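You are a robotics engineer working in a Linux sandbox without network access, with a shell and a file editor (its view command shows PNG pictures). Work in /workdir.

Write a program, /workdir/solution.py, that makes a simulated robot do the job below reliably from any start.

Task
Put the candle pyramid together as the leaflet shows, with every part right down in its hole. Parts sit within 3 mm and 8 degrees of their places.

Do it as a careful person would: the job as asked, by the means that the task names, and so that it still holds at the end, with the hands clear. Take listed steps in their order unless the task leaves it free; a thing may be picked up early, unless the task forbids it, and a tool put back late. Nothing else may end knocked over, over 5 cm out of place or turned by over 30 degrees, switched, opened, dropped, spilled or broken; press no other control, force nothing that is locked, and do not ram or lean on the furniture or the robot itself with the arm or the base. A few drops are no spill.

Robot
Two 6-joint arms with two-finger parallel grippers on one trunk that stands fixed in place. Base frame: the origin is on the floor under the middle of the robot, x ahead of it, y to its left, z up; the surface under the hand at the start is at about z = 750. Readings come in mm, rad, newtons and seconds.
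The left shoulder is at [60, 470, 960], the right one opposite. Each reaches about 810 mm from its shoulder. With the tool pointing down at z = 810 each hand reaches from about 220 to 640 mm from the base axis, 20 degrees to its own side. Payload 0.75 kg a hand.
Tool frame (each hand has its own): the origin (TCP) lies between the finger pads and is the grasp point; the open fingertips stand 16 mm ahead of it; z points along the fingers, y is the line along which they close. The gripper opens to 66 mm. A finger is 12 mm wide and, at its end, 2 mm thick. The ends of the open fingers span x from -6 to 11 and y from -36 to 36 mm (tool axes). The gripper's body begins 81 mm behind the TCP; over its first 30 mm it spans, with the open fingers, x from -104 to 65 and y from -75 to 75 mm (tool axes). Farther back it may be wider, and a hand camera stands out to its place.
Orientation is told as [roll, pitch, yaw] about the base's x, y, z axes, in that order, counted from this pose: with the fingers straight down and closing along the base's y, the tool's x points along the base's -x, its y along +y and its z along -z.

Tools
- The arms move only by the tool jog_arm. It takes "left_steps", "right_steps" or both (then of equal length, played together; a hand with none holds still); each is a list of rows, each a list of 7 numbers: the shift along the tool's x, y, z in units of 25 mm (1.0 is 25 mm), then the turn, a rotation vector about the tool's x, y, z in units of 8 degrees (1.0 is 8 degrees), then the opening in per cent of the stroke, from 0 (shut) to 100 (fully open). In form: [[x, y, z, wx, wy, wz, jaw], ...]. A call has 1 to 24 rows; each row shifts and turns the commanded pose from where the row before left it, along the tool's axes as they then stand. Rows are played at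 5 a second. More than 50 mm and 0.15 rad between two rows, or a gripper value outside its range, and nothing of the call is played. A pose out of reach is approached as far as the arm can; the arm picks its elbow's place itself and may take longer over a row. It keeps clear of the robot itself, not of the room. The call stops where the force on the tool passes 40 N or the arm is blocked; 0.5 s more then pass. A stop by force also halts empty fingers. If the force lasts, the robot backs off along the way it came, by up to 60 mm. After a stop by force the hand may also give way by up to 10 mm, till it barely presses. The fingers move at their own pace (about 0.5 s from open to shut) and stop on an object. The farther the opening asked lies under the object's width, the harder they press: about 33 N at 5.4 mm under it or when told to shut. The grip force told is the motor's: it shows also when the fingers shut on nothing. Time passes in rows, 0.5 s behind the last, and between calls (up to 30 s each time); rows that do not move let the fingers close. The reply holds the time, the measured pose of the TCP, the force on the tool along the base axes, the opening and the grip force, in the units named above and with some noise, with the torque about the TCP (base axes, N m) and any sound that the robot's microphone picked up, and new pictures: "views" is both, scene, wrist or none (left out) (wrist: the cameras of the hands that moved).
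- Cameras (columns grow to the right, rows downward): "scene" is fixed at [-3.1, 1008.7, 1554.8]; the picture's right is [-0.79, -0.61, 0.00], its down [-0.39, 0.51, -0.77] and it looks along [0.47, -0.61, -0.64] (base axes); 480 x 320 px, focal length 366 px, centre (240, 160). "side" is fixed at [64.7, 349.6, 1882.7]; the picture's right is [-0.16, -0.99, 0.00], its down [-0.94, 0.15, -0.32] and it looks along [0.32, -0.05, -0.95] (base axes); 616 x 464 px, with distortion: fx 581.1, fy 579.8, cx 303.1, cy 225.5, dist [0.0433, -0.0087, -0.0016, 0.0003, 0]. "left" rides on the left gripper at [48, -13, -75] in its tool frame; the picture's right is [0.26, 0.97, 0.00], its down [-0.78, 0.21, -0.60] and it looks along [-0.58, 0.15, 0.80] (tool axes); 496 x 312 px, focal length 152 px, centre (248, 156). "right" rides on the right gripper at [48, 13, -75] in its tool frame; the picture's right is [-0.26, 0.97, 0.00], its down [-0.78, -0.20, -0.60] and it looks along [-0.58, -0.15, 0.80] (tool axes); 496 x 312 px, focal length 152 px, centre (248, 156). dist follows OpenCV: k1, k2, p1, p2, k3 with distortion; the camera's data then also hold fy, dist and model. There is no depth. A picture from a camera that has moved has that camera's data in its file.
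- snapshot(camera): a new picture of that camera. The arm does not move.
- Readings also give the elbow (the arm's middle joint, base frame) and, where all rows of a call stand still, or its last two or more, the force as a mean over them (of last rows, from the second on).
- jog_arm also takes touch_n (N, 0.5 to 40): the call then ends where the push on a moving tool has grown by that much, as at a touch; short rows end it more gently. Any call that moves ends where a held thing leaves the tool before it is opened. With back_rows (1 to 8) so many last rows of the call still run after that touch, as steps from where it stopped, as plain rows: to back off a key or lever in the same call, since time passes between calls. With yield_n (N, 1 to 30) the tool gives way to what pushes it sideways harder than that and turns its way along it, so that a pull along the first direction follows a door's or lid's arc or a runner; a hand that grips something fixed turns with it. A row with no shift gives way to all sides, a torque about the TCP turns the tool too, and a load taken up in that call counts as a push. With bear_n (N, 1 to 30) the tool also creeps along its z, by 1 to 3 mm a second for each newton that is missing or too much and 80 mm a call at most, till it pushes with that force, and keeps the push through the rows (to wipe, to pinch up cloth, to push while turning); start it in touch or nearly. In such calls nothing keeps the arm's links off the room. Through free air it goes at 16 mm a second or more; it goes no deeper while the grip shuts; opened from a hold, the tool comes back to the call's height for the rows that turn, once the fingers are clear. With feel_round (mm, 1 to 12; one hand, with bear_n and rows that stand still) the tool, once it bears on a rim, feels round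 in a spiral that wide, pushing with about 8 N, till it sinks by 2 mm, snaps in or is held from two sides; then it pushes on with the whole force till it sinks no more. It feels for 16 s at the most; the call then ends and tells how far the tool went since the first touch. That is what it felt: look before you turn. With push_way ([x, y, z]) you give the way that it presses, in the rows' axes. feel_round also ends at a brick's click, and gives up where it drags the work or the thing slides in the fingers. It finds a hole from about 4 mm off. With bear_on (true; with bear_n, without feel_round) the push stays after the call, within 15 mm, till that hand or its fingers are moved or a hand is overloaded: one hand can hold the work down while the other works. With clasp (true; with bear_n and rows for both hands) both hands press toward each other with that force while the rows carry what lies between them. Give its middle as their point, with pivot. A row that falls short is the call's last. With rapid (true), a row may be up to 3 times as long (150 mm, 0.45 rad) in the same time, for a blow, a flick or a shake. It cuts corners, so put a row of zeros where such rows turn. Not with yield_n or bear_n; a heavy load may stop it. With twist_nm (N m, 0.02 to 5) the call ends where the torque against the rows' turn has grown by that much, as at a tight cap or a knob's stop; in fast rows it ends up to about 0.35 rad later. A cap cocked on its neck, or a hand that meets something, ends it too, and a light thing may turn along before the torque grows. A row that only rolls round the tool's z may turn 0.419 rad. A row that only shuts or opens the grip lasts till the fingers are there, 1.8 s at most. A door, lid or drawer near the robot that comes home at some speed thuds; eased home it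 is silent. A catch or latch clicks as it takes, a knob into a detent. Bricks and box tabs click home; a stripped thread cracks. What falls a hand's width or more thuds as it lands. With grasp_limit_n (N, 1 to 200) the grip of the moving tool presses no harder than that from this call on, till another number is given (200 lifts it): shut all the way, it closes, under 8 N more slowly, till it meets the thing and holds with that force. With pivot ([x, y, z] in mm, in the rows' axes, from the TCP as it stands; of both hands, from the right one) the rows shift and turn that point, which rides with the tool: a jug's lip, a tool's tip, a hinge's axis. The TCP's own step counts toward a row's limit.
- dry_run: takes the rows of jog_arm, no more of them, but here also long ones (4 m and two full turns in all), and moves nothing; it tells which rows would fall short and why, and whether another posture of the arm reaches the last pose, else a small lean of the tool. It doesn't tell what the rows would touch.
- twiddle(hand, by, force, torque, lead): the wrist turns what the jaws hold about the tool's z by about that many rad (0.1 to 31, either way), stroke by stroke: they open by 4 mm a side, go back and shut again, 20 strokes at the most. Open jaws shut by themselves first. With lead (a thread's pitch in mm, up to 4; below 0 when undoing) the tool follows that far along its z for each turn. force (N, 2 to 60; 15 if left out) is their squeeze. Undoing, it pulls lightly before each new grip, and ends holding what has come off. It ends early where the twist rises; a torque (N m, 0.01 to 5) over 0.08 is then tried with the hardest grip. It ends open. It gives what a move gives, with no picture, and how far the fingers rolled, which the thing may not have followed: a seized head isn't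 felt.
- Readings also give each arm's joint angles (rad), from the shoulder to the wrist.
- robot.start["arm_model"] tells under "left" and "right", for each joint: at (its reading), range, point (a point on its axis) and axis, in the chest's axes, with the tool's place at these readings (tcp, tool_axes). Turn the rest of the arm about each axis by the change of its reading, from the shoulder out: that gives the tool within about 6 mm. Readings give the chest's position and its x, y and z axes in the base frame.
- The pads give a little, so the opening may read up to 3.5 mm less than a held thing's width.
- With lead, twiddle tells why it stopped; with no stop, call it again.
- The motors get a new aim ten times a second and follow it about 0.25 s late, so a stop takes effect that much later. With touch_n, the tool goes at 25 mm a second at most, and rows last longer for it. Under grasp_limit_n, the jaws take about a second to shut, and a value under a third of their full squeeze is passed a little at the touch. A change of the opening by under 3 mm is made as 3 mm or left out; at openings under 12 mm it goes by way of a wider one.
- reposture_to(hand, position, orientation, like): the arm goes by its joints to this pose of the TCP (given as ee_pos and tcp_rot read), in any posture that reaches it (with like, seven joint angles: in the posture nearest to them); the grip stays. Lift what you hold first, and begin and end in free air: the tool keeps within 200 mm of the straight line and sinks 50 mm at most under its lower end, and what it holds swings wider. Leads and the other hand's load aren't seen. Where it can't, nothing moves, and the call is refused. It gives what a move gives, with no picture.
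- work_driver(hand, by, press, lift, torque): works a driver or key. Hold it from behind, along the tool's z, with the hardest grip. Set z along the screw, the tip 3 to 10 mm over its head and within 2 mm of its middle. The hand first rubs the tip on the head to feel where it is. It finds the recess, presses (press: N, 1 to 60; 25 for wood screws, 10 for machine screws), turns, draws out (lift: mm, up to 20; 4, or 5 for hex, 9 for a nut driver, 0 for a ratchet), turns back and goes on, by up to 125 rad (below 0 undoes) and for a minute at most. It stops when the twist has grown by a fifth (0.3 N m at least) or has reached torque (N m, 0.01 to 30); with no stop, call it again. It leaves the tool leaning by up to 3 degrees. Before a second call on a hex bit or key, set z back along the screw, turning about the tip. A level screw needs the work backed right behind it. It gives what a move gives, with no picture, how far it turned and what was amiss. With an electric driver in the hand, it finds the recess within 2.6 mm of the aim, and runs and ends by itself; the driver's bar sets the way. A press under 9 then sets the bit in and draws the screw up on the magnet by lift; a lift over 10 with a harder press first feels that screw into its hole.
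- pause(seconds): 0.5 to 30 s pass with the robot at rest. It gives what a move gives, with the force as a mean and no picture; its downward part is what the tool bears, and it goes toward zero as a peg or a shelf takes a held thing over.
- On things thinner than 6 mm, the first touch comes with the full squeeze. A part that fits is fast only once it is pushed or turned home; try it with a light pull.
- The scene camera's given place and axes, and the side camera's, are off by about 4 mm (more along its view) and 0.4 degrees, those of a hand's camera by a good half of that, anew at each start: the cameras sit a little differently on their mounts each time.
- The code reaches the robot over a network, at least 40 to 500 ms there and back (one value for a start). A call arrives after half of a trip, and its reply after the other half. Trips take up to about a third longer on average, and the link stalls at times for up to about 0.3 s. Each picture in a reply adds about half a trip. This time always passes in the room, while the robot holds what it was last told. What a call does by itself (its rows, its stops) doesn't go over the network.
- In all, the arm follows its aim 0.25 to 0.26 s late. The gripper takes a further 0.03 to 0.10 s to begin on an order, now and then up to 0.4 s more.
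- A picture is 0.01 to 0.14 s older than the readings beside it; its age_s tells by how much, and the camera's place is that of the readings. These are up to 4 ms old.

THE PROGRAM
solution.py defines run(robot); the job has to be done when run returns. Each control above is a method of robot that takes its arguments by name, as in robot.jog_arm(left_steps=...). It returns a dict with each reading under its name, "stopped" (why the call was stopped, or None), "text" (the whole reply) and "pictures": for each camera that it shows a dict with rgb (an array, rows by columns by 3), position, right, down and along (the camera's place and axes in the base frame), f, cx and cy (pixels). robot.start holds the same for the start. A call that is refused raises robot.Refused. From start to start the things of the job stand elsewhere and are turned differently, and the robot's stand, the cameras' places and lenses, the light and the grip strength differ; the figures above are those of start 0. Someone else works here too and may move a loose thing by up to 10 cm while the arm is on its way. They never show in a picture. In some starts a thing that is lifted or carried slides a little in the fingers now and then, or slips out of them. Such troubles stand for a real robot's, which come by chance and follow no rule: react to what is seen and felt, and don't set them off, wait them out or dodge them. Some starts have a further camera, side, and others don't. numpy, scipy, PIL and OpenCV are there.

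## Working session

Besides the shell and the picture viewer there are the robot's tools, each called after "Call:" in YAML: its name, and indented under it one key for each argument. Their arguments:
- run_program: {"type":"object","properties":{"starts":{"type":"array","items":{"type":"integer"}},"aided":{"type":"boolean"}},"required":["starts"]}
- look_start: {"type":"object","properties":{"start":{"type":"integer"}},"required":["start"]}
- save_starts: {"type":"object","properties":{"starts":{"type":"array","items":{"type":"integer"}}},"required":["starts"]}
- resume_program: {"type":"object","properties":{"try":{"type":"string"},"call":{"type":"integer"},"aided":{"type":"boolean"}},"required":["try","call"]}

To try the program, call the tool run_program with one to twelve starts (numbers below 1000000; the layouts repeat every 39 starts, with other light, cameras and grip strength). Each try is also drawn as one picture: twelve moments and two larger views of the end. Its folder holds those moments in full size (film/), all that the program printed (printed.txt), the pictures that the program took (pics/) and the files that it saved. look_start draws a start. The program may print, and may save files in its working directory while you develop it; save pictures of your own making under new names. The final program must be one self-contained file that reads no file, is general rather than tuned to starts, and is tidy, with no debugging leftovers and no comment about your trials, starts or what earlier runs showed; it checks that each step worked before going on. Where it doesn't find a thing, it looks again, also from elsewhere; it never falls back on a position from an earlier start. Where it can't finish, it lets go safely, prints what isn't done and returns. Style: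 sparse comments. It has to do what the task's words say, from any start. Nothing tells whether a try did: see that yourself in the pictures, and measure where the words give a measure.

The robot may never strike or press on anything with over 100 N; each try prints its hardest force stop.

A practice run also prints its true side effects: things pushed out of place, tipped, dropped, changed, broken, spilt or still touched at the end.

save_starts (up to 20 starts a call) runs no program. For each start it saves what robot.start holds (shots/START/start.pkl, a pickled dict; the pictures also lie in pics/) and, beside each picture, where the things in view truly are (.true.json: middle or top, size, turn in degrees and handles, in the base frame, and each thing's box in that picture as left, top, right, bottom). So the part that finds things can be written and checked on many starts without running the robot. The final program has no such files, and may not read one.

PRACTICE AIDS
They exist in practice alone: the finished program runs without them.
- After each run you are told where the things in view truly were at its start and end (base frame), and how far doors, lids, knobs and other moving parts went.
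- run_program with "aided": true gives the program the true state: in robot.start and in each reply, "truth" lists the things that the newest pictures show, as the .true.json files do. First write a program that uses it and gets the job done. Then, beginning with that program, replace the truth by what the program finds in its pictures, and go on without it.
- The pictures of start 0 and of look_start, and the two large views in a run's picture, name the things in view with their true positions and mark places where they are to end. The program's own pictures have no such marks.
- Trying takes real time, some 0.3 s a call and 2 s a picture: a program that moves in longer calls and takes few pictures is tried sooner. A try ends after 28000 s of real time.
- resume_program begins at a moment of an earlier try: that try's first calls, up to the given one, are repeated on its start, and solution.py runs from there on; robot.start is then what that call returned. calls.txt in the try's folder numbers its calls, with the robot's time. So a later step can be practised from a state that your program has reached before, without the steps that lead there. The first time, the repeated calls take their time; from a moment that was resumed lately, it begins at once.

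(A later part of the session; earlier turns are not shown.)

```bash
cd /workdir && cat src/f_paths.py src/b_parts.py
```

```text
# ---------------------------------------------------------------- keeping clear

def finger_cloud():
    fine, coarse = FINGERS[1].surface(3.5)[0], FINGERS[1].surface(8.0)[0]
    return np.vstack([fine[fine[:, 2] > -5], coarse[coarse[:, 2] <= -5]])


BACK_OFF, HOVER, SHOULDER = 40.0, 16.0, np.eye(6)[1]
PARKS = {'left': (300, 620, 1060), 'right': (300, -520, 1060)}
FINGER_CLOUD, PALM_CLOUD = finger_cloud(), PALM.surface(14.0)[0]


def finger_points(width):
    one = FINGER_CLOUD + (0, width / 2, 0)
    return np.vstack([one, one * (1, -1, 1)])


class Sweep:
    """How far a hand, with what it holds, keeps from everything else."""

    def __init__(self, cell, arm, width, held=None, ignore=(), extra=(), alone=False):
        self.arm = arm
        self.points = np.vstack([finger_points(width), PALM_CLOUD])
        self.margins = np.interp(self.points[:, 2], (-90, -50, 0, 18), (7, 3.5, 1.5, 0.5))
        if held is not None:
            self.points = np.vstack([self.points, held])
            self.margins = np.r_[self.margins, np.zeros(len(held))]
        self.floor = cell.kit.T[2, 3] - 12
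        bodies = [(b.shape, b.world()) for b in (*cell.fixtures, cell.room, cell.stand)] + list(extra)
        bodies += [(p.kind.shape, p.world()) for p in cell.parts if p not in ignore and p.arm is not arm
                   and not (alone and p.arm)]
        if not alone:
            other = cell.other(arm)
            bodies += hand_bodies(other, other.q, other.width)
        self.bodies = [(shape, inv(T), apply(T, shape.middle)) for shape, T in bodies]

    def room(self, q, T=None, enough=10.0):
        P = apply(self.arm.hand(q) if T is None else T, self.points)
        elbow, wrist = self.arm.frames(q)[1][2:4]
        P, margins = np.vstack([P, np.linspace(elbow, wrist, 8)]), np.r_[self.margins, np.full(8, 50)]
        least = min(enough, (P[:, 2] - self.floor - margins).min())
        for shape, back, middle in self.bodies:
            if least < -4:
                break
            near = dot(P - middle, P - middle) < (shape.radius + margins + least) ** 2
            if near.any():
                reach = margins[near].max() + least + 1
                least = min(least, (shape.distance(apply(back, P[near]), reach) - margins[near]).min())
        return least

    def passes(self, a, b, need, slack):
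        """Whether the straight way in joint space keeps `need` mm clear; less is asked near the given tight postures."""
        lever, s = np.array([700, 700, 600, 330, 330, 110.0]), 0.0
        length = norm((b - a) * lever) + 1e-6
        while s < 1:
            q = a + (b - a) * s
            wanted = min([need] + [room - 1 + 0.08 * norm((q - at) * lever) for at, room in slack])
            room = self.room(q, enough=45.0)
            if room < wanted:
                return False
            s += max(room - wanted / 2, 8) / length
        return True


def hand_bodies(arm, q, width):
    T = arm.hand(q)
    return [(PALM, T), *((s, T @ pose((0, side * width / 2, 0))) for side, s in FINGERS.items()),
            *((LINK, link) for link in arm.links(q))]


def sweep_now(cell, arm):
    part = cell.held(arm)
    width, held = (arm.width, apply(part.node.T, part.kind.points)) if part else (max(arm.width, arm.opening * 0.66), None)
    sweep = Sweep(cell, arm, width, held, extra=cell.hazards)
    return sweep if sweep.room(arm.q) > 0 else Sweep(cell, arm, width, held)


def route(sweep, start, goal):
    """Joint postures from start to goal that keep clear, by way of lifted ones where need be."""
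    arm = sweep.arm
    slack = [(q, sweep.room(q, enough=30.0)) for q in (start, goal)]

    def lifted(q, height, way=0, jitter=0.0):
        T, up = arm.hand(q), None
        if way < 3:
            up = arm.solve(shifted(T, (Z + unit((arm.shoulder - T[:3, 3]) * (1, 1, 0)) * 0.3 * way) * height))
        if up is None or np.abs(up - q).max() > 1.2:
            up = q - SHOULDER * height / 450
        return np.clip(up + RNG.normal(size=6) * (1, 1, 1, 1, 1, 0) * jitter, arm.low, arm.high)

    def ways():
        yield []
        for way, height in itertools.product((0, 3, 1), (40, 80, 130, 190)):
            yield [lifted(start, height, way), lifted(goal, height, way)]
        for n in range(45):
            heights, kinds = RNG.uniform((20, 70, 70, 20), (60, 260, 260, 60)), RNG.integers(0, 5, 2).repeat(2)
            yield [lifted(q, h, way, (h > 60) * n / 150) for q, h, way in zip((start, start, goal, goal), heights, kinds)]

    for need in 22, 12, 6, 2:
        for way in ways():
            way = [start, *way, goal]
            if all(sweep.passes(a, b, need, slack) for a, b in zip(way, way[1:])):
                return way
    raise Trouble('no clear way for the %s arm' % arm.side)


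def travel(cell, arm, goal, short=False):
    """Goes to a posture; with `short`, only as far as there is ample room."""
    for _ in range(3):
        cell.resync(arm)
        sweep = sweep_now(cell, arm)
        way, path = route(sweep, arm.q, goal), []
        for a, b in zip(way, way[1:]):
            count = 2 + int(max(norm(arm.fk(a)[:3, 3] - arm.fk(b)[:3, 3]) / 26, np.abs(b - a).max() / 0.085))
            path += [a + (b - a) * (0.5 * s + 1.5 * s * s - s ** 3) for s in np.arange(1, count + 1) / count]
        most = max(sweep.room(q, enough=31.0) for q in path[::3]) if short else 0
        while short and path and sweep.room(path[-1], enough=30.0) < min(30, most - 1):
            path.pop()
        if not path or cell.follow(arm, path) and np.abs(arm.q - path[-1]).max() < 2.5 * DEG:
            return
    raise Trouble('the %s arm is held up' % arm.side)


def solved(arm, T):
    q = arm.solve(T)
    if q is None:
        raise Trouble('out of the reach of the %s arm' % arm.side)
    return q


def first_reached(arm, goals):
    return next((T for T in goals if arm.solve(T) is not None), goals[-1])


def withdraw(cell, arm):
    """Draws a hand up or back out of a tight place."""
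    cell.resync(arm)
    for _ in range(8):
        sweep, T = sweep_now(cell, arm), arm.hand()
        if sweep.room(arm.q) > 8:
            return
        goals = [shifted(T, 15 * way) for way in (Z, unit(Z - T[:3, 2]), -T[:3, 2])]
        rooms = [-99 if arm.solve(U) is None else sweep.room(arm.solve(U), U) for U in goals]
        slide(cell, arm, goals[0 if cell.held(arm) and rooms[0] > -99 else int(np.argmax(rooms))], 5.0)


def park(cell, arm):
    q = solved(arm, pose(PARKS[arm.side], tool(0)))
    if np.abs(q - arm.q).max() > 0.1:
        travel(cell, arm, q)


def reach(cell, arm, goal, review):
    """Goes to the pose that goal() gives; on the way, with room still to spare, review() gets a fresh view."""
    travel(cell, arm, solved(arm, goal()), short=True)
    review(cell.look(arm))
    travel(cell, arm, solved(arm, goal()))


def slide(cell, arm, goal, step=8.0, tolerance=None, point=PAD, loose=np.zeros(3)):
    """Moves a point on the tool in a straight line, and then, if asked, trims till it is within the tolerance."""
    start = arm.hand() @ pose(point)
    d = gap(goal @ pose(point), start)
    length = max(norm(d[:3]), norm(d[3:]) * 200)
    count = 1 + int(length / step)
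    path = [solved(arm, nudge(start, d * k / count) @ pose(-point)) for k in range(1, count + 1)]
    if np.abs(np.diff([arm.q, *path], axis=0)).max() > 0.7:
        raise Trouble('no straight way for the %s arm' % arm.side)
    if (length > 3 or not tolerance or not arm.in_step) and not cell.follow(arm, path):
        raise Trouble('the %s arm is held up' % arm.side)
    if tolerance:
        cell.settle(arm, path[-1], tolerance, point, loose)


def back_off(cell, arm, way):
    goals = [shifted(arm.hand(), way * BACK_OFF * share) for share in (1, 0.75, 0.5, 0.3)]
    slide(cell, arm, first_reached(arm, goals), 6.0)


def vantage(cell, arm, target, distance, cost, sees=None):
    """A clear posture from which the hand's camera has the target in the open upper half of its picture."""
    sweep, found = Sweep(cell, arm, arm.width, extra=cell.hazards), []
    heading = math.atan2(*(target - arm.shoulder)[1::-1])
    for turn, slope, far, (u, v) in itertools.product(
            np.radians([0, -15, 15, -30, 30, -50, 50, -75, 75]), np.radians([5, 15, 25, 35, 45, 55, 65, 80]),
            distance * np.array([1, 1.3, 1.7, 2.3]), ((0, -0.3), (0, -0.6))):
        sight = rot(Z * (heading + turn)) @ (math.cos(slope), 0, -math.sin(slope))
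        ray = arm.mount[:3, :3] @ unit((u, v, 1))
        R = tool(heading + turn, math.pi / 2 - slope - math.atan2(-ray[0], ray[2]))
        R = swing(R @ ray, sight) @ R
        T = pose(target - far * sight - R @ arm.mount[:3, 3], R)
        if arm.ik(T) is not None:
            found.append((cost(sight, far) + 0.2 * abs(turn) - 0.2 * v, len(found), T))
    for _, _, T in sorted(found):
        q = arm.solve(T)
        if q is not None and sweep.room(q, T, 25.0) >= 25 and (sees is None or sees(apply(T, arm.mount[:3, 3]))):
            return q
    return None


# ---------------------------------------------------------------- the kit (mm; origin under the middle of the base)

BOARD_TOP, POST_AT, CUP_AT, PEG_AT, SLOT_AT = 19.8, 48.0, 83.1, 34.0, 22.1
MAT_X, MAT_Y = (-234.4, 112.7), (-458.0, 416.6)
QUARTERS = np.arange(4) * math.pi / 2


def kit_shape():
    s = Shape(4.0).box(MAT, MAT_X, MAT_Y, (-2, 0))
    racks = [(-45.5, 169.8, 144.5, 15.1, 19.8), (-45.7, -245, 144.5, 15, 15.9), (64.5, -175.1, 19.9, 19.9, 29.8),
             (-170.2, -135.2, 20.1, 20.1, 19.6), (-193, 15.2, 12.6, 35.2, 8.1)]
    racks += [(-185 + 89.5 * i, 262.6, 12, 21.9, 14.8) for i in range(2)]
    racks += [(-185 + 84.7 * i, -322.8, 12, 21.9, 14.8) for i in range(4)]
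    for x, y, a, b, h in racks:
        s.box(RACK, (x - a, x + a), (y - b, y + b), (0, h))
    return s.done()


def base_shape():
    s = Shape(3.0).prism(BOARD, polygon(110.2, 8, math.pi / 8), 0, BOARD_TOP)
    for a in QUARTERS:
        cup = apply(spin(a), (CUP_AT, 0, 0))
        s.hole(apply(spin(a), (POST_AT, POST_AT, BOARD_TOP)), 5.0)
        s.lathe(BRASS, [(14.9, BOARD_TOP), (14.9, 23), (9.9, 23), (9.9, 33.9)], cup).hole(cup + 33.9 * Z, 7.2)
    return s.lathe(BRASS, [(11.1, BOARD_TOP), (11.1, 25.1)]).hole((0, 0, 25.1), 3.0).done()


def post_shape():
    return Shape().lathe(CREAM, [
        (4, 0), (5, 3), (5, 15), (9.1, 15), (9.1, 28.5), (6, 33), (9.2, 38), (7.6, 42.5), (7.5, 97), (9.2, 100),
        (6, 105.5), (9.1, 110), (9.1, 124), (4.1, 124), (4.1, 135.5), (1.5, 142.5)]).done()


def candle_shape():
    return Shape().lathe(RED, [(5.1, 0), (6.9, 4), (6.9, 65.2), (2.1, 70.3)]).done()


def fir_shape():
    s = Shape().lathe(CREAM, [(3, 0), (4, 2), (4, 8)]).lathe(BOARD, [(11.2, 8), (11.2, 11.8), (3.8, 11.8), (3.8, 16.6)])
    return s.lathe(GREEN, [(13.2, 16.6), (13.2, 25), (10.8, 27), (10.8, 37.7), (7.7, 40), (7.7, 51.7), (2.6, 54),
                           (0.5, 64.5)]).done()


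def snowman_shape():
    s = Shape().lathe(WHITE, [(3, 0), (4, 2), (4, 8), (9.6, 8), (13.6, 14.2), (13.6, 23.7), (8.7, 32.4), (10.4, 36.8),
                              (10.4, 43.3), (7, 48)])
    return s.lathe(BLACK, [(10.6, 48), (10.6, 49.6), (7.2, 49.6), (7.2, 62.4)]).done()


def disc_shape():
    s = Shape(3.0).lathe(STEEL, [(1, 0), (2.6, 5), (2.6, 19)]).lathe(WHITE, [(50.8, 19), (50.8, 27.3)])
    s.lathe(CREAM, [(7.9, 27.3), (7.9, 49)]).hole((0, 0, 49), 3.1)
    return s.hole((PEG_AT, 0, 27.3), 3.8).hole((-PEG_AT, 0, 27.3), 3.8).done()


def cross_shape():
    s = Shape()
    end = [(67.8 + 12.2 * math.cos(a), 12.2 * math.sin(a)) for a in np.linspace(-1, 1, 9) * math.pi / 2]
    for a in (1, 3):
        s.prism(RED, end + [(-x, y) for x, y in end], 0, 10.5, spin(a * math.pi / 4))
    s.lathe(RED, [(24, 0), (24, 10.5)]).hole((0, 0, 10.5), 3.3)
    for a in QUARTERS:
        s.hole(apply(spin(a), (POST_AT, POST_AT, 10.5)), 4.1)
    return s.done()


def hub_shape():
    s = Shape().lathe(STEEL, [(1, 0), (2.6, 5), (2.6, 104)])
    s.lathe(CREAM, [(9.4, 104), (9.4, 128.2), (34.1, 128.2), (34.1, 146.2)])
    s.lathe(RED, [(7.1, 146.2), (7.1, 166), (2.6, 173)])
    for k in range(6):
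        s.slot((SLOT_AT - 7.1, SLOT_AT + 7.1), (-2.1, 2.1), 146.2, spin(k * math.pi / 3))
    return s.done()


def vane_shape():
    s = Shape().box(CREAM, (-7.1, 44), (-2.1, 2.1), (0, 12.6)).box(CREAM, (-7.1, 7.1), (-2.1, 2.1), (-15, 0))
    edge = [(36, 11), (92, 22.3), (98, 20.8), (102.5, 16), (104, 8)]
    return s.prism(CREAM, edge + [(x, -y) for x, y in edge], -1.4, 1.4, pose((0, 0, 6.3), rot(X * 29 * DEG))).done()


PAD = np.array([2.5, 0, 10])


def tool(heading, tilt=0.0):
    """Fingers down, then tipped by `tilt` toward `heading`; the camera is on the near side."""
    return rot(Z * heading) @ rot(-Y * tilt) @ np.diag([-1.0, 1, -1])


class Grasp:
    """The tool's pose on a part, the part's width there and how little that hold is liked."""

    def __init__(self, at, heading, tilt, width, cost, short=0, roll=0):
        self.T = pose(at, rot(X * roll * DEG) @ tool(heading, tilt * DEG)) @ pose(-PAD - short * Z)
        self.width, self.cost = width, cost + short / 4


def round_grasps(*places, best=20):
    return [Grasp((0, 0, h), 0, tilt, width, cost + abs(tilt - best) / 30 + 1.5 * (tilt < 0), short)
            for h, width, cost, steepest, flattest in places for tilt in (-15, -5, 5, 15, *range(-140, 141, 10))
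            for short in (0, 3.5) if steepest <= abs(tilt) <= flattest and (not short or abs(tilt) >= 40)]


class Kind:
    """A sort of part. Its origin is the tip that goes into a hole; `folds` is its symmetry, 0 if it is round."""

    def __init__(self, name, shape, count, folds, key, rests, holders, grasps):
        self.name, self.shape, self.count, self.folds, self.key = name, shape, count, folds, np.array(key, float)
        self.rests, self.holders, self.grasps = [rot(np.array(r) * DEG) for r in rests], holders, grasps
        self.points = shape.surface(4.0)[0]
        skin, colours = shape.surface(2.0)
        pick = np.random.default_rng(0).permutation(len(skin))[:170]
        self.skin, self.colours = skin[pick], colours[pick]
        self.normals = unit(np.stack([shape.distance(self.skin + d) - shape.distance(self.skin - d)
                                      for d in 0.4 * np.eye(3)], 1))
        self.colour = np.bincount(colours).argmax()
        self.lying = next((R for R in self.rests if abs(R[2, 2]) < 0.25), None)

    def look_alikes(self, T):
        """This pose, and those that a rough look may take for it."""
        if self is CROSS and T[2, 2] < 0:
            return [T @ spin(math.pi, X, (0, 0, 5.25))]
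        if self in (POST, CANDLE, SNOWMAN, FIR) and abs(T[2, 2]) < 0.7:
            return [T, T @ spin(math.pi, X, self.skin[self.colours == self.colour].mean(0) * Z)]
        if self is HUB and not -0.4 < T[2, 2] < 0.4:
            return [T] + [pose(apply(T, self.key), rot(Z * a) @ self.rests[-1]) @ pose(-self.key) for a in self.spins()[::2]]
        if self is VANE:
            flat = pose(apply(T, self.key), rot(Z * math.atan2(T[1, 0], T[0, 0])) @ rot(X * -29 * DEG)) @ pose(-self.key)
            return [U @ spin(a, X, (0, 0, 6.3)) for U in (T, flat) for a in (0, math.pi)]
        return [T]

    def spins(self):
        return np.arange(self.folds or 36) * 2 * math.pi / (self.folds or 36)


def tipped(*angles):
    return [(0, a, 0) for a in angles]


RACK_X = (-165, -85, -5, 75)
DISC = Kind('snow disc', disc_shape(), 1, 0, (0, 0, 25), tipped(0, 21, 35), [(pose((-170.2, -135, 0)), 19)],
            round_grasps((40, 15.8, 0, 0, 50), best=10))
FIR = Kind('fir', fir_shape(), 1, 0, (0, 0, 30), tipped(0, 101), [(pose((-192.8, 15.2 + y, -0.6)), 8) for y in (22, -22)],
           round_grasps((35.5, 21.6, 0, 0, 100), (48.5, 15.4, 0.3, 0, 100), (22, 26.4, 1, 50, 110)))
SNOWMAN = Kind('snowman', snowman_shape(), 1, 0, (0, 0, 22), tipped(0, 95), FIR.holders,
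               round_grasps((44, 20.8, 0, 0, 40), (61, 14.4, 0.4, 0, 90), (20, 27.2, 1, 40, 110)))
POST = Kind('post', post_shape(), 4, 0, (0, 0, 70), tipped(0, 90), [(pose((x, 170, 4.6)), 15) for x in RACK_X],
            round_grasps((118, 18.2, 0, 0, 90), (75, 15, 0.6, 20, 110), (52, 15, 1.2, 70, 110)))
CROSS = Kind('cross frame', cross_shape(), 1, 4, (0, 0, 8), tipped(0), [], [
    Grasp(rot(Z * a) @ (r, 0, 10.5), a + heading, tilt, width, cost + abs(tilt - 5) / 30)
    for a, r, width, cost in ((0, 0, 48, 0), (math.pi / 4, 38, 24.4, 0.8)) for heading in (0, math.pi)[:1 + (r > 0)]
    for tilt in range(-20, 51, 10)])
CANDLE = Kind('candle', candle_shape(), 4, 0, (0, 0, 40), tipped(0, 90), [(pose((x, -245, 0)), 16) for x in RACK_X],
              round_grasps((59, 13.8, 0, 0, 110), (65, 13.8, 0.6, 0, 100), (42, 13.8, 0.5, 20, 110), (20, 13.8, 1, 70, 110)))
HUB = Kind('hub shaft', hub_shape(), 1, 0, (0, 0, 137), tipped(0, 78, 90, 139), [(pose((64.5, -175.1, -0.5)), 30)],
           round_grasps((159, 14.2, 0, 0, 70), (112, 18.8, 1.5, 90, 140), best=25))
VANE = Kind('vane', vane_shape(), 6, 1, (72, 0, 6), [(roll, 0, 0) for roll in (0, -29, -70, 70, 151, 180)],
            [(pose((x, y, 16.2), rot(Z * math.copysign(math.pi / 2, y)) @ rot(Y * 3.5 * DEG)), 13.6)
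             for x, y in [(-185.3 + 89.6 * i, 255) for i in range(2)] + [(-185 + 84.7 * i, -315.2) for i in range(4)]],
            [Grasp((min(x, 23 - min(tilt * math.cos(heading), 0) ** 2 / 380), 0, z), heading, tilt, 4.2,
                   cost + abs(tilt - 10) / 30 + (tilt < 0))
             for x, z, cost in ((4, 12, 0), (11, 12, 0.5), (23, 10.5, 2.2)) for heading in (0, math.pi)
             for tilt in range(-50, 61, 10)])
VANE.lying = rot(Y * 10.5 * DEG) @ rot(X * -25 * DEG)
UPTURNED = [Grasp(at, heading, tilt, width, abs(tilt - 10) / 30, roll=roll)
            for at, width, roll in (((0, 0, -10), 4.2, 180), ((27, -3, 6.3), 12.6, 90), ((27, 3, 6.3), 12.6, -90))
            for heading in (0, math.pi) for tilt in range(-30, 51, 10)]
FINIAL = [Grasp((0, 0, h), 0, tilt, 14.2, abs(tilt - 15) / 30 + (h - 160) / 8)
          for h in (160, 164, 167, 169) for tilt in range(-10, 51, 10)]
KINDS = DISC, CROSS, HUB, VANE, POST, SNOWMAN, FIR, CANDLE
```

```bash
cd /workdir && cat src/g_find.py
```

```text
# ---------------------------------------------------------------- finding parts

class Evidence:
    """For each material, how much better it would explain a view's pixels than the known things do."""

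    LOG = np.round(50 * np.log(np.arange(256) / 255 + 0.15)).astype(np.int8)

    def __init__(self, view):
        self.view = view
        self.v, self.u = np.mgrid[0:view.rgb.shape[0]:2, 0:view.rgb.shape[1]:2]
        self.depth, self.colour = np.full(self.u.shape, 1e4, np.float32), np.full(self.u.shape, OTHER, np.uint8)
        self.add(view.bodies)

    def add(self, bodies):
        view, around = self.view, np.ones((3, 3), np.uint8)
        rays = view.rays(np.c_[self.u.ravel(), self.v.ravel()] + 0.5)
        depth, colour, _ = (a.reshape(self.u.shape) for a in cast([(b.shape, b.world()) for b in bodies], view.eye(), rays))
        nearer = depth < self.depth
        self.depth[nearer], self.colour[nearer] = depth[nearer], colour[nearer]
        self.free = cv2.erode(self.depth, around)
        colour, match = self.colour.repeat(2, 0).repeat(2, 1)[:len(view.rgb), :view.rgb.shape[1]], self.LOG[view.match]
        known = np.full(colour.shape, -100, np.int8)
        for c in np.unique(colour):
            near = cv2.dilate((colour == c).astype(np.uint8), around) > 0
            known[near] = np.maximum(known[near], match[c][near] if c != OTHER else -35)
        self.gain = np.clip(match - known, -50, 50)

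    def at(self, P, colours):
        """Gain at these points, the weight of the view there and the way to the camera."""
        uv, depth = self.view.project(P)
        u, v = (np.clip(uv[..., k] + 0.5, 0, self.view.size[k] - 1).astype(int) for k in (0, 1))
        sight = self.view.eye() - P
        far = np.sqrt(dot(sight, sight))
        seen = self.view.inside(uv, 0) & (depth > 20) & (far < self.free[v // 2, u // 2] + 6 + 0.03 * far)
        weight = seen * np.minimum(2 * self.view.f[0] / np.maximum(depth, 20), 1.8)
        return self.gain[colours, v, u] / 50, weight, sight / far[..., None]


LOW, PITCH = np.array([-300, -480, -10]), np.array([4, 4, 6])
VOXELS = (LOW + np.moveaxis(np.mgrid[:125, :235, :20], 0, -1) * PITCH).astype(np.float32)


class Finder:
    """Searches some views for parts that aren't known yet."""

    def __init__(self, cell, views):
        self.cell, self.views = cell, cell.dress(views)
        self.evidence = [Evidence(view) for view in views]

    def score(self, kind, poses):
        """How well poses on the kit explain the views, from about -1 to 1; nothing sinks into the mat."""
        P = kind.skin @ poses[:, :3, :3].transpose(0, 2, 1) + poses[:, None, :3, 3]
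        sunk = (np.maximum(-2 - P[..., 2], 0) * (P[..., 0] > MAT_X[0])).max(1)
        P, N = apply(self.cell.kit.T, P), kind.normals @ (self.cell.kit.T @ poses)[:, :3, :3].transpose(0, 2, 1)
        total = weight = 0
        for e in self.evidence:
            if e.at(P[::7, ::9], MAT)[1].any():
                gain, seen, sight = e.at(P, kind.colours)
                w = seen * np.maximum(dot(N, sight), 0)
                total, weight = total + (w * gain).sum(1), weight + w.sum(1)
        return total / (weight + 0.08 * len(kind.skin)) - 0.03 * sunk

    def climb(self, kind, T, shift, turn):
        for scale in (1, 0.8, 0.6, 0.4, 0.25):
            d = RNG.normal(size=(120, 6)) * RNG.uniform(0.2, 1.2, (120, 1)) * scale
            d[0] = 0
            key = T @ pose(kind.key)
            poses = np.array([nudge(key, x) for x in d * np.r_[shift, np.radians(turn)]]) @ pose(-kind.key)
            score = self.score(kind, poses)
            T = poses[score.argmax()]
        return score.max(), T

    def volume(self, colour):
        """The views' mean gain for a material at each voxel over the kit."""
        P = apply(self.cell.kit.T, VOXELS).astype(np.float32)
        total, weight = np.zeros((2, *P.shape[:3]), np.float32)
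        for k in range(P.shape[2]):
            for e in self.evidence:
                gain, seen, _ = e.at(P[:, :, k], colour)
                total[:, :, k] += gain * seen
                weight[:, :, k] += seen
        return np.pad(np.moveaxis(total / (weight + 0.7), 2, 0), ((0, 0), (40, 40), (40, 40)), constant_values=-0.3)

    def guesses(self, kind, most=8):
        """The best poses among all that the part may rest in."""
        volume, points = self.volume(kind.colour), kind.skin[kind.colours == kind.colour][:40] - kind.key
        nx, ny = VOXELS.shape[:2]
        best, which, poses = np.full((nx, ny), -np.inf), np.zeros((nx, ny), int), []
        for R, level in itertools.product(kind.rests, (-7, 0, BOARD_TOP)):
            height = level - ((kind.points - kind.key) @ R[2]).min()
            for turn in range(0, 360 // (kind.folds or (1 if R[2, 2] < 0.99 else 360)), 12):
                Q = rot(Z * turn * DEG) @ R
                cells = np.rint((points @ Q.T + (height - LOW[2]) * Z) / PITCH).astype(int) + (40, 40, 0)
                heat = sum(volume[k, i:i + nx, j:j + ny] for i, j, k in cells if 0 <= k < len(volume)) / len(cells)
                which[heat > best], best = len(poses), np.maximum(best, heat)
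                poses.append(pose(height * Z - Q @ kind.key, Q))
        peaks = np.argwhere((best == cv2.dilate(best, np.ones((9, 9)))) & (best > 0))
        peaks = sorted(map(tuple, peaks), key=lambda p: -best[p])[:most]
        return [shifted(poses[which[p]], VOXELS[p][0] * (1, 1, 0)) for p in peaks]

    def confirm(self, kind, T, cov):
        """Fits a guess to the edges; gives the part and how well the views bear it out."""
        part = Part(kind, self.cell.kit.T @ T, cov, self.cell.kit)
        for view in self.views:
            view.bodies.append(part.node)
        views = nearest_views(self.views, part, 4)
        prior = about(cov, T[:3, :3] @ kind.key)
        part.cov = fit(views, [part.node], {part.node: (T, prior)}, ROUGH[2:] + FINE[:3])[part.node]
        edges, count = support(views, [part.node])
        for view in self.views:
            view.bodies.remove(part.node)
        colour = self.score(kind, part.node.T[None])[0]
        clash = any(p.kind.shape.distance(apply(inv(p.world()) @ part.world(), kind.points)).min() < -4
                    for p in self.cell.parts)
        clash |= lowest(part) < -6 or apply(inv(self.cell.room.T) @ part.world(), kind.key)[0] > LEAFLET_AT - 3
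        return part, 0 if clash or count < 15 or colour < 0.0 else edges + 0.5 * colour

    def accept(self, part):
        self.cell.parts.append(part)
        self.cell.dress(self.views)
        for e in self.evidence:
            e.add([part.node])

    def missing(self, kind):
        return kind.count - sum(part.kind is kind for part in self.cell.parts)

    def search(self):
        for kind in KINDS:
            for T, _ in kind.holders if kind not in (FIR, SNOWMAN) else ():
                if self.missing(kind) and self.score(kind, T[None])[0] > -0.1:
                    part, quality = self.confirm(kind, T, spread(1.5, 1.5))
                    if quality > 0.75:
                        self.accept(part)
        for least in (0.95, 0.68):
            for kind in KINDS:
                guesses = self.guesses(kind) + [T for T, _ in kind.holders] if self.missing(kind) else []
                while self.missing(kind):
                    climbed = sorted((self.climb(kind, T, (4, 4, 4), (7, 7, 7)) for T in guesses
                                      if self.score(kind, T[None])[0] > 0), key=lambda c: -c[0])
                    tried = [self.confirm(kind, U, spread(4, 7)) for score, T in climbed[:4] if score > 0.1
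                             for U in kind.look_alikes(T)]
                    part, quality = max(tried, key=lambda t: t[1], default=(None, 0))
                    if quality < least:
                        break
                    self.accept(part)


def lowest(part):
    """The least height over the mat of a part that lies on the kit."""
    x, _, z = apply(part.node.T, part.kind.points).T
    return z[(x > MAT_X[0]) & (x < MAT_X[1])].min(initial=9.0)


def nearest_views(views, part, most):
    """The views that show a part best."""
    rated = []
    for view in views:
        count = len(Edges(view, [part.node]).uv)
        if count > 8:
            rated.append((count * (1 if view.hand else 0.3), len(rated), view))
    return [view for _, _, view in sorted(rated, reverse=True)[:most]]


def about(cov, point):
    """The covariance of a pose whose errors are given as shifts and turns about a point at this offset from its origin."""
    A = np.eye(6)
    A[:3, 3:] = cross(point, np.eye(3)).T
    return A @ cov @ A.T
```

```bash
cd /workdir && cat src/e_cell.py
```

```text
# ---------------------------------------------------------------- the robot in its room

MAT_HEIGHT, LEAFLET_AT = 762.0, 127.0
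KIT, BASE = kit_shape(), base_shape()
ROOM = Shape().box(TABLE, (-265, 135), (-560, 520), (-40, -12), edges=False).box(
    OTHER, (0, 6), (-232, 197), (-10, 300), pose((LEAFLET_AT, 0, -2), rot(Y * 22 * DEG)), edges=False).done()

STAND = Shape().box(OTHER, (-250, 172), (-620, 620), (-260, -126), edges=False).lathe(
    OTHER, [(85, -126), (85, 30)], (60, 470, 0)).lathe(OTHER, [(85, -126), (85, 30)], (60, -470, 0)).done()


class Trouble(Exception):
    pass


class Lost(Trouble):
    """A part isn't where it was believed to be."""

    def __init__(self, part):
        super().__init__('the %s is not where it was' % part.kind.name)
        self.part = part


class Part:
    """A part that lies loose on the kit, hangs in an arm's hand or sits in its seat."""

    def __init__(self, kind, T, cov, on):
        self.kind, self.node, self.tries, self.moves = kind, Node(None, None, kind.shape), 0, 0
        self.rest(T, cov, on)

    def world(self):
        return self.node.world() if self.arm is None else self.arm.hand() @ self.node.T

    def rest(self, T, cov, on, seat=None):
        self.node.T, self.node.parent = inv(on.world()) @ T, on
        self.cov, self.arm, self.seat = cov, None, seat

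    def hang(self, arm, T, cov):
        self.node.T, self.node.parent = T, arm.node
        self.cov, self.arm, self.seat = cov, arm, None


class Seat:
    """A place for a part on the kit or on another part.

    `gates` are the heights over it where the part meets a rim, `drop` is the height at which it is let go, and
    `turn` is how far the hub has to be turned first to bring a slot here."""

    def __init__(self, T, gates, on, final=False, drop=0.0, turn=0.0):
        self.T, self.gates, self.on, self.final, self.drop, self.turn = T, gates, on, final, drop, turn
        self.cost = drop / 3 + (1 + abs(turn) * 0.8 if turn else 0)

    def world(self):
        return self.on.world() @ self.T


class Cell:
    def __init__(self, robot):
        self.robot, self.parts, self.hazards, self.failed, self.mats = robot, [], [], [], {}
        self.left, self.right = self.arms = Arm(robot, 'left'), Arm(robot, 'right')
        self.kit, self.room = Node(np.eye(4), None, KIT), Node(np.eye(4), None, ROOM)
        self.base = Node(np.eye(4), self.kit, BASE)
        self.fixtures = [self.kit, self.base]
        self.stand = Node(pose(robot.start['chest position']), None, STAND)
        self.fixed = {name: Node(camera_pose(p)) for name, p in robot.start['pictures'].items()
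                      if name not in ('left', 'right')}

    def other(self, arm):
        return self.right if arm is self.left else self.left

    def held(self, arm):
        return next((part for part in self.parts if part.arm is arm), None)

    def riders(self, part):
        return [p for p in self.parts if p.node.parent is part.node]

    def forget(self, part):
        for rider in self.riders(part):
            rider.rest(rider.world(), rider.cov, self.kit)
        self.parts = [p for p in self.parts if p is not part]

    def call(self, name, **arguments):
        try:
            reply = getattr(self.robot, name)(**arguments)
        except self.robot.Refused as error:
            self.left.in_step = self.right.in_step = False
            raise Trouble('refused: %s' % error)
        if 'left_ee_pos' in reply:
            for arm in self.arms:
                arm.read(reply)
        return reply

    def play(self, arm, aims, **options):
        """Sends a row for each aim, given as joint angles. Tells whether all were played."""
        rows, T, ahead = [], arm.fk(arm.aim), list(aims)
        while ahead:
            step = inv(T) @ arm.fk(ahead[0])
            shift, turn = step[:3, 3], rotvec(step[:3, :3])
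            if norm(shift) > 48 or norm(turn) > 0.14 or np.abs(ahead[0] - arm.aim).max() > 0.15:
                ahead.insert(0, (arm.aim + ahead[0]) / 2)
            else:
                rows.append([*(shift / 25).tolist(), *(turn / (8 * DEG)).tolist(), arm.opening])
                T, arm.aim = arm.fk(ahead[0]), ahead.pop(0)
        for k in range(0, len(rows), 24):
            reply = self.call('jog_arm', **{arm.side + '_steps': rows[k:k + 24]}, **options)
            arm.in_step = not reply['stopped'] and 'out of reach' not in reply['text']
            if self.held(arm) and arm.width < 1.2:
                raise Lost(self.held(arm))
            if not arm.in_step:
                return False
        return True

    def resync(self, arm):
        """Sets the commanded pose, which is unknown at first and after a stop, to where the arm rests."""
        aim = arm.q - arm.lags(arm.q).mean(0)
        T = arm.fk(aim)
        R = T[:3, :3] @ np.diag([-1.0, 1, -1])
        turn = [math.atan2(R[2, 1], R[2, 2]), -math.asin(R[2, 0]), math.atan2(R[1, 0], R[0, 0])]
        self.call('reposture_to', hand=arm.side, position=T[:3, 3].tolist(), orientation=turn,
                  like=np.insert(aim * arm.signs, 2, 0).tolist())
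        arm.aim, arm.in_step = aim, True

    def follow(self, arm, path, **options):
        """Takes the joints through these readings, leading each by its friction, and leaves them slack there."""
        if not arm.in_step:
            self.resync(arm)
        aims, last, way = [], arm.q, np.zeros(6)
        for q in path:
            moving = np.abs(q - last) > 0.05 * DEG
            way, last = np.where(moving, np.sign(q - last), way), np.where(moving, q, last)
            down, up = arm.lags(q)
            aims.append(q - (down + up) / 2 + way * (down - up) / 2)
        far = np.abs(path[-1] - arm.q) > 1.5 * DEG
        done = self.play(arm, aims + [aims[-1], path[-1] - (down + up) / 2], **options)
        if done and np.abs(arm.q - path[-1]).max() < 1.2 * DEG:
            arm.lag += 0.15 * np.array([way < 0, way > 0]) * far * (arm.q - path[-1])
            arm.lag = np.clip(arm.lag, LAG - LAG_RANGE, LAG + LAG_RANGE)
        return done

    def settle(self, arm, goal, tolerance, point, loose=np.zeros(3)):
        """Frees the sticking joints with short kicks till a point on the tool is in place; `loose` matters less."""
        J, extra = arm.jacobian(goal, point), np.zeros(6)
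        J = np.vstack([(np.eye(3) - 0.75 * np.outer(loose, loose)) @ J[:3], 35 * J[3:]])
        for _ in range(8):
            miss = goal - arm.q
            if norm(J[:3] @ miss) < tolerance and norm(J[3:] @ miss) < max(tolerance / 2, 0.4):
                return
            best = min((np.array(c, bool) for c in itertools.product((0, 1), repeat=6) if 0 < sum(c) <= 5),
                       key=lambda c: self._remainder(J, miss, c)[1] ** 2 + 0.07 * c.sum() + ((J * c * 0.06 * DEG) ** 2).sum())
            step = self._remainder(J, miss, best)[0]
            down, up = arm.lags(arm.q)
            rest, way = arm.q - (down + up) / 2, np.sign(step)
            kick, before = way * ((down - up) / 2 + extra) + step, arm.q
            if not self.play(arm, [rest + kick, rest + kick, rest + step]):
                raise Trouble('the %s arm is held up' % arm.side)
            extra = np.where(best, np.where((arm.q - before) * way < 0.3 * np.abs(step), extra + 0.08 * DEG, 0), extra)

    @staticmethod
    def _remainder(J, miss, chosen):
        step = np.zeros(6)
        A = J[:, chosen]
        step[chosen] = np.linalg.solve(A.T @ A + 100 * np.eye(chosen.sum()), A.T @ J @ miss)
        return step, norm(J @ (miss - step))

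    def grip(self, arm, width, **options):
        arm.opening = float(np.clip(width / 0.66, 0, 100))
        self.call('jog_arm', **{arm.side + '_steps': [[0] * 6 + [arm.opening]] * 3}, **options)

    def mat(self, name, picture):
        if name not in self.mats:
            colour = mat_colour(picture['rgb'])
            if colour is None:
                return next(iter(self.mats.values()), np.array([85.0, 115, 85]))
            self.mats[name] = colour
        return self.mats[name]

    def calibrate(self):
        """Finds how each hand camera sits, from its view of the fingers at several openings."""
        cameras, views = [Node(arm.mount, Node(np.eye(4))) for arm in self.arms], ([], [])
        for opening in (22, 55, 100):
            rows = [[0] * 6 + [opening]] * 4
            pictures = self.call('jog_arm', left_steps=rows, right_steps=rows, views='wrist')['pictures']
            for arm, camera, seen in zip(self.arms, cameras, views):
                picture, fingers = pictures[arm.side], finger_nodes(camera.parent, arm.width)
                seen.append(View(picture, camera, self.mat(arm.side, picture), fingers, camera.parent))
        for arm, camera, seen in zip(self.arms, cameras, views):
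            fingers = [b for view in seen for b in view.bodies]
            align(seen, fingers, camera, spread(2.5, 0.1))
            fit(seen, fingers, {camera: (arm.mount, spread(2.5, 0.12))}, ROUGH[1:] + FINE)
            arm.mount = camera.T

    def stage(self):
        """Fresh nodes for the hands as they stand, and all that a camera may see."""
        bodies = [*self.fixtures, self.room, self.stand]
        for arm in self.arms:
            arm.node = Node(arm.hand())
            bodies += finger_nodes(arm.node, arm.width) + [Node(T, None, LINK) for T in arm.links()]
            arm.body = Node(np.eye(4), arm.node, PALM)
            bodies.append(arm.body)
        for part in self.parts:
            if part.arm:
                part.node.parent = part.arm.node
        return bodies + [part.node for part in self.parts]

    def dress(self, views):
        """Brings earlier views up to date with the parts that are known now."""
        shapes = [kind.shape for kind in KINDS]
        for view in views:
            view.bodies = [b for b in view.bodies if b.shape not in shapes] + [p.node for p in self.parts if not p.arm]
        return views

    def search_kit(self, views):
        """Matches the kit's plan against the fixed cameras' pictures, laid flat on the table."""
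        cell, half = 5.0, 110
        x, y = np.mgrid[-400:1400:cell, -900:1300:cell]
        floor = np.stack([x, y, np.full(x.shape, MAT_HEIGHT)], -1)
        green, brown = np.zeros((2, *x.shape), np.float32)
        for view in views:
            uv, depth = view.project(floor)
            seen = view.inside(uv) & (depth > 0)
            mat, wood = view.lookup(MAT, uv), np.maximum(view.lookup(RACK, uv), view.lookup(BOARD, uv))
            green += seen * (mat - 0.7 * view.lookup(TABLE, uv))
            brown += seen * wood
        u, v = np.mgrid[-half:half + 1, -half:half + 1] * cell
        eye = np.array([0, 0, 2e4])
        rays = unit(np.stack([u, v, 0 * u], -1).reshape(-1, 3) - eye)
        plan = cast([(KIT, np.eye(4)), (BASE, self.base.T)], eye, rays)[1].reshape(u.shape)
        rim = cv2.dilate((plan != OTHER).astype(np.uint8), np.ones((13, 13))) & (plan == OTHER)
        plans = (plan == MAT) - 2.0 * rim, 3.0 * ((plan == RACK) | (plan == BOARD))
        best = -np.inf
        for turn in range(0, 360, 3):
            warp = cv2.getRotationMatrix2D((half, half), turn, 1)
            score = sum(cv2.matchTemplate(seen, cv2.warpAffine(p.astype(np.float32), warp, p.shape), cv2.TM_CCORR)
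                        for seen, p in zip((green, brown), plans))
            if score.max() > best:
                best, (i, j) = score.max(), np.unravel_index(score.argmax(), score.shape)
                self.kit.T = pose(floor[i + half, j + half], rot(Z * turn * DEG))

    def find_kit(self):
        views = self.overview()
        self.search_kit(views)
        align(views, self.fixtures, self.kit, sliding(10, 2))
        priors = {self.kit: (self.kit.T, sliding(10, 2)), **{v.camera: (v.camera.T, spread(5, 0.5)) for v in views}}
        fit(views, self.fixtures, priors, ROUGH + FINE)
        self.room.T = self.kit.T
        return support(views, self.fixtures)[0] > 0.4

    def follow_kit(self, views):
        """Finds the kit again after it has been shifted."""
        align(views, self.fixtures, self.kit, sliding(6, 3))
        fit(views, self.fixtures, {self.kit: (self.kit.T, sliding(6, 3))}, ROUGH + FINE)

    def search_base(self, views):
        """Tries places all over the mat for the pyramid's base, which stands loose on it."""
        before, found = self.base.T, []
        places = np.array(list(itertools.product(range(-130, 131, 5), range(-130, 131, 5), [0])))
        rings = [(BOARD, np.c_[polygon(75, 20) + polygon(95, 28), np.full(48, BOARD_TOP)]),
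                 (MAT, np.c_[polygon(122, 32), np.zeros(32)])]
        score = sum(view.lookup(colour, view.project(apply(self.kit.T, places[:, None] + ring))[0]).sum(1)
                    for view in views for colour, ring in rings)
        for turn in range(-45, 45, 10):
            self.base.T = pose(places[score.argmax()], rot(Z * turn * DEG) @ before[:3, :3])
            fit(views, [self.base], {self.base: (self.base.T, sliding(6, 6))}, ROUGH[2:] + FINE)
            found.append((support(views, [self.base])[0], turn, self.base.T))
        self.base.T = max(found)[2]

    def check_kit(self):
        """Tells whether the kit and the base still stand where they did, and finds them if not."""
        views, same = self.overview(), True
        for node, searches in ((self.kit, (self.search_kit, self.follow_kit)), (self.base, (self.search_base,))):
            before, score = node.T, support(views, [node])[0]
            for search in searches:
                search(views)
            if support(views, [node])[0] < max(score + 0.15, 0.45):
                node.T = before
            else:
                same = False
                for arm in self.arms:
                    arm.lose_bearings()
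        return same

    def overview(self):
        pictures = {name: self.call('snapshot', camera=name)['pictures'][name] for name in self.fixed}
        bodies = self.stage()
        return [View(p, self.fixed[name], self.mat(name, p), list(bodies)) for name, p in pictures.items()]

    def look(self, arm, pressed=False):
        """Takes the hand's picture and finds where the hand truly is against the kit; a pressed hand teaches nothing."""
        picture = self.call('snapshot', camera=arm.side)['pictures'][arm.side]
        bodies = [body for body in self.stage() if body is not arm.body]
        view = View(picture, Node(arm.mount, arm.node), self.mat(arm.side, picture), bodies, arm.node)
        mean, cov = arm.belief()
        cov = cov + pressed * spread(2, 0.6)
        vague, base, tried = np.trace(cov[3:, 3:]) > (1.2 * DEG) ** 2, self.base.T, []
        for handicap, astray, pushed in ((0, 0, False), (0.02, 1, False), (0.08, 0, True), (0.04, 4, False)):
            arm.node.T, self.base.T = mean, base
            drift = sliding(8, 4) if pushed else sliding(0.4 + 0.4 * pressed, 0.2)
            if vague or astray:
                align([view], self.fixtures, arm.node, cov + spread(5, 0.7) * astray, 900)
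            if pushed:
                fit([view], [self.kit], {arm.node: (mean, cov)}, ROUGH[2:] + FINE[:2])
                align([view], [self.base], self.base, drift)
            found = fit([view], self.fixtures, {arm.node: (mean, cov), self.base: (base, drift)}, ROUGH[1:] + FINE)
            score, count = support([view], self.fixtures)
            tried.append((score - handicap, handicap, score, count, arm.node.T, self.base.T, found[arm.node]))
            if all(good > 0.58 or n < 25 for good, n in (support([view], [node]) for node in self.fixtures)):
                break
        view.score, count, T, self.base.T, doubt = max(tried)[2:]
        view.sure = view.score > 0.55 and count > 28
        arm.node.T, self.base.T = (T, self.base.T) if view.sure else (mean, base)
        if view.sure and not pressed:
            arm.learn(T, doubt)
        return view
```

```bash
cd /workdir && cat x8.py; cat dev_trace.py; cat dev_log.py; ls runs | tail -30
```

```text
import numpy as np
from scipy.spatial.transform import Rotation as Ro
def posts(o): return [t for t in o.get('truth') or [] if 'post' in t['name']]
def say(tag,o):
    print(tag,o['time'],o['left_ee_pos'],o['left_gripper_width'],' | '.join('%s y%d t%d'%(np.round(t['centre']).astype(int).tolist(),t['yaw'],t['tilt']) for t in posts(o)[:3]))
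def axes(o):
    r,p,y=o['left_tcp_rot']; return Ro.from_euler('xyz',[r,p,y]).as_matrix()@np.diag([-1.,1,-1])
def row(o,shift=(0,0,0),yaw=0,jaw=0):
    R=axes(o); return [*(np.array(shift)@R/25).tolist(),*(R[2]*yaw/8).tolist(),jaw]
def jolted(a,b): return any(abs((s['yaw']-t['yaw']+180)%360-180)>12 or t['tilt']>2 for s,t in zip(posts(a)[:2],posts(b)[:2]))
def loop(robot,o,n,release):
    for k in range(n):
        a=o; o=release(robot)
        if k<2: say('open',o)
        o=robot.jog_arm(left_steps=[[0]*7]*2)
        if k<2: say('shut',o)
        if jolted(a,o):
            say('JOLT at %d'%k,o); return None
    say('none in %d'%n,o); return o
plain=lambda r:r.jog_arm(left_steps=[[0]*6+[57.9]]*2)
def ramp(r): return r.jog_arm(left_steps=[[0]*6+[w/0.66] for w in (13,13,16.2,16.2,19.4,19.4,23,38)])
def tilt2(robot):
    o=robot.jog_arm(left_steps=[[0]*7]*3,views='wrist')
    pv=[2.5,0,10]
    o=ramp(robot); o=robot.jog_arm(left_steps=[row(o,yaw=-5,jaw=57.9)]*3,pivot=pv)
    o=robot.jog_arm(left_steps=[[0]*7]*3)
    o=robot.jog_arm(left_steps=[row(o,yaw=5)]*3,pivot=pv); say('back',o)
    return o
def moved(a,b): return any(abs((s['yaw']-t['yaw']+180)%360-180)>12 or t['tilt']>3 or np.abs(np.subtract(s['centre'],t['centre'])).max()>4 for s,t in zip(posts(a),posts(b)))
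def say(tag,o):
    print(tag,o['time'],o['left_ee_pos'],o['left_gripper_width'],' | '.join('%s y%d t%d'%(np.round(t['centre']).astype(int).tolist(),t['yaw'],t['tilt']) for t in posts(o) if t['centre'][1]<400))
def cycles(robot,o,n,pattern=(27,27,0)):
    for k in range(n):
        a=o; o=robot.jog_arm(left_steps=[[0]*6+[w/0.66] for w in pattern]*6)
        if k%4==0: say('c%d'%(6*k+6),o)
        if moved(a,o):
            say('JOLT within %d'%(6*k+6),o); return None
    say('none in %d'%(6*n),o); return o


import time as _T
_T0 = _T.time()
MOST_MISHAPS = 6
_LOG = []
def _say(*a):
    s = ' '.join(x if isinstance(x, str) else 'None' if x is None else np.array2string(np.round(np.asarray(x, float), 2 if np.ndim(x) == 0 else 1) + 0.0, separator=',', max_line_width=200, formatter={'all': lambda v: '%g' % v}) for x in a)
    s = '%d %s' % (getattr(_ROBOT[0], 'n', 0), s)
    _LOG.append(s)
    if type(_ROBOT[0]).__name__ != 'Replay':
        with open('trace.txt', 'a') as f: f.write(s + '\n')
_ROBOT = [None]
def _wrap(owner, name, after, before=None):
    f = owner[name] if isinstance(owner, dict) else getattr(owner, name)
    def g(*a, **k):
        if before: before(*a, **k)
        try: r = f(*a, **k)
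        except Exception as e:
            if not hasattr(e, 'said'):
                import traceback
                e.said = 1; _say('! TROUBLE', str(e) if isinstance(e, Trouble) else traceback.format_exc(), 'in', '>'.join(x.name for x in traceback.extract_tb(e.__traceback__) if x.name != 'g'))
            raise
        if after: after(r, *a, **k)
        return r
    if isinstance(owner, dict): owner[name] = g
    else: setattr(owner, name, g)
def _tilt(T): return angle(T[:3, 2], Z) / DEG
def _inhand(p, g):
    d = gap(grasp_now(p, g).T @ pose(PAD), g.T @ pose(PAD)); R = g.T[:3, :3]
    return np.r_[d[:3] @ R, d[3:] @ R / DEG]
def _obs(r, i, pressed=False):
    arc = i.arm.jacobian(i.arm.q, i.part.node.T[:3, 3])[:3, 1]; g = min(i.seat.gates or [0], key=lambda g: abs(g - r[2]))
    if not pressed and r[2] - g < 9: r = np.r_[(r + arc * (g - 0.5 - r[2]) / arc[2])[:2], r[2]]
    _say(' P' if pressed else ' o', r, 't', round(_tilt(i.part.node.world()), 1), 's', _S[-1], *(('off', i.offset[:2]) if i.offset.any() else ()))
_G = globals(); _S = [None]
_wrap(Cell, '__init__', None, lambda c, r: _ROBOT.__setitem__(0, r))
_wrap(Cell, 'call', lambda r, c, name, **k: r.get('stopped') and _say('! stopped', r['stopped']))
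_wrap(Cell, 'look', lambda v, c, arm, *a, **k: None if v.sure else _say('! unsure look', v.score))
_wrap(Cell, 'forget', None, lambda c, p: _say('! forget', p.kind.name))
_wrap(_G, 'track', lambda r, *a, **k: _S.append(r))
_wrap(_G, 'take', lambda r, c, p, s: _say(' taken', 'w', s.arm.width, _inhand(p, s.grasp), 's', _S[-1]) if r else _say('! replan'),
      lambda c, p, s: _say('== take', p.kind.name, s.arm.side[0], (inv(c.kit.T) @ p.world())[:3, 3].round(), 'tilt', round(_tilt(p.world())), 'g', apply(s.grasp.T, PAD).round()[::2], round(_tilt(s.grasp.T @ spin(math.pi, X))), 'tool', round(180 - _tilt(s.T @ s.grasp.T)), 'c', round(s.cost, 1), 't', round(s.arm.reply['time']), 'wall', round(_T.time() - _T0), round(_T.process_time()), 'base', c.base.T[:2, 3]))
_wrap(Insertion, 'observe', _obs)
_wrap(Insertion, 'sink', lambda r, i, h: _say(' sunk' if r else ' STUCK', i.miss()))
_wrap(Insertion, 'run', None, lambda i: _say('-- leave', 'final' if i.seat.final else 'relay', (inv(i.cell.kit.T) @ i.seat.world())[:3, 3].round(), 'tool', round(180 - _tilt(i.stance.T @ i.stance.grasp.T)), 'c', round(i.stance.cost, 1)))
_wrap(_G, 'seated', lambda r, c, v, p, s, strict=False: (r and len(v) > 2) or _say(' seated' if r else ' doubt' if strict else '! NOT SEATED', p.kind.name, p.world()[:3, 3] - s.world()[:3, 3], 't', round(_tilt(p.world()), 1), 's', _S[-1]))
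_wrap(_G, 'drag', lambda r, c, s: _say('== dragged', c.kit.T[:2, 3], math.atan2(c.kit.T[1, 0], c.kit.T[0, 0]) / DEG), lambda c, s: _say('== drag', s, 'from', c.kit.T[:2, 3]))
_wrap(Job, 'survey', lambda r, j: _say('== survey', len(j.cell.parts), 'seated', sum(p.seat is not None for p in j.cell.parts)))
_wrap(_G, 'straighten', lambda r, c, p, t=0: _say('== straightened', lean(p), math.atan2(*p.world()[1::-1, 0]) / DEG), lambda c, p, t=0: _say('== straighten', p.kind.name, lean(p), 'turn', t / DEG, math.atan2(*p.world()[1::-1, 0]) / DEG))
_wrap(Job, 'audit', lambda r, j: _say('== audit', [lean(p) for p in j.cell.parts if p.kind in (CROSS, HUB) and p.seat], sum(p.seat is not None for p in j.cell.parts)))
_wrap(Cell, 'check_kit', lambda r, c: r or _say('! kit moved', c.kit.T[:2, 3]))
_wrap(_G, 'hand_over', lambda r, c, p: _say('== handed over', _S[-1]), lambda c, p: _say('== hand over'))
_wrap(Insertion, 'approach', None, lambda i: hasattr(i, 'view') and _say('! approach again'))
_wrap(Job, 'inspect', None, lambda j, a, p, s: p.seat and _say('! closer look', p.kind.name, _S[-1]))
for _n in ('step', 'recover'): _wrap(Job, _n, None)
for _n in ('put_away', 'let_go'): _wrap(Job, _n, None, lambda j, a, p, n=_n: _say('!', n))


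import pickle as _pk, time as _tm
class _Rec:
    def __init__(s, robot):
        s._r, s.start, s.Refused, s._f, s.n = robot, robot.start, robot.Refused, open('rec.pkl', 'wb'), 0
        s._put('start', {}, robot.start)
    def _put(s, name, k, o):
        if isinstance(o, dict) and o.get('pictures'):
            o = dict(o, pictures={c: dict(p, rgb=cv2.imencode('.png', p['rgb'])[1]) for c, p in o['pictures'].items()})
        _pk.dump((name, k, o), s._f); s._f.flush()
    def __getattr__(s, name):
        def f(**k):
            s.n += 1
            try: o = getattr(s._r, name)(**k)
            except s.Refused as e: s._put(name, k, str(e)); raise
            s._put(name, k, o); return o
        return f
_run = run
def run(robot):
    _run(robot if type(robot).__name__ == 'Replay' else _Rec(robot))


class _P(_pk.Pickler):
    def persistent_id(s, o):
        if isinstance(o, type) and _G.get(o.__name__) is o: return ('class', o.__name__)
        if isinstance(o, Kind): return ('kind', o.name)
        if isinstance(o, Shape): return ('shape', _shapes().index(o))
        if isinstance(o, _Rec) or isinstance(o, dict) and ('pictures' in o or 'text' in o): return ('none', 0)
def _shapes(): return [KIT, BASE, ROOM, STAND, LINK, PALM, FINGERS[1], FINGERS[-1], UNSEEN] + [k.shape for k in KINDS]
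_JOB = [None, None]
def _dump(c, name, **k):
    if _JOB[1] == 'snapshot' or name == 'step':
        import io
        b = io.BytesIO(); _P(b).dump(_JOB[0])
        with open('states.pkl', 'ab') as f: _pk.dump((c.robot.n, name == 'step', b.getvalue()), f)
    _JOB[1] = name
_wrap(Job, '__init__', None, lambda j, r: _JOB.__setitem__(0, j))
_wrap(Cell, 'call', None, _dump)
_wrap(Job, 'step', None, lambda j: _dump(j.cell, 'step'))
026_start41
026_start42
026_start48
026_start51
026_start54
026_start55
026_start60
026_start64
026_start68
026_start70
026_start72
026_start73
027_start104
027_start109
027_start111
027_start78
027_start81
027_start85
027_start87
027_start90
027_start92
027_start93
027_start94
027_start99
028_start81
029_start81
030_start81
031_start81
032_start93
033_start93
```

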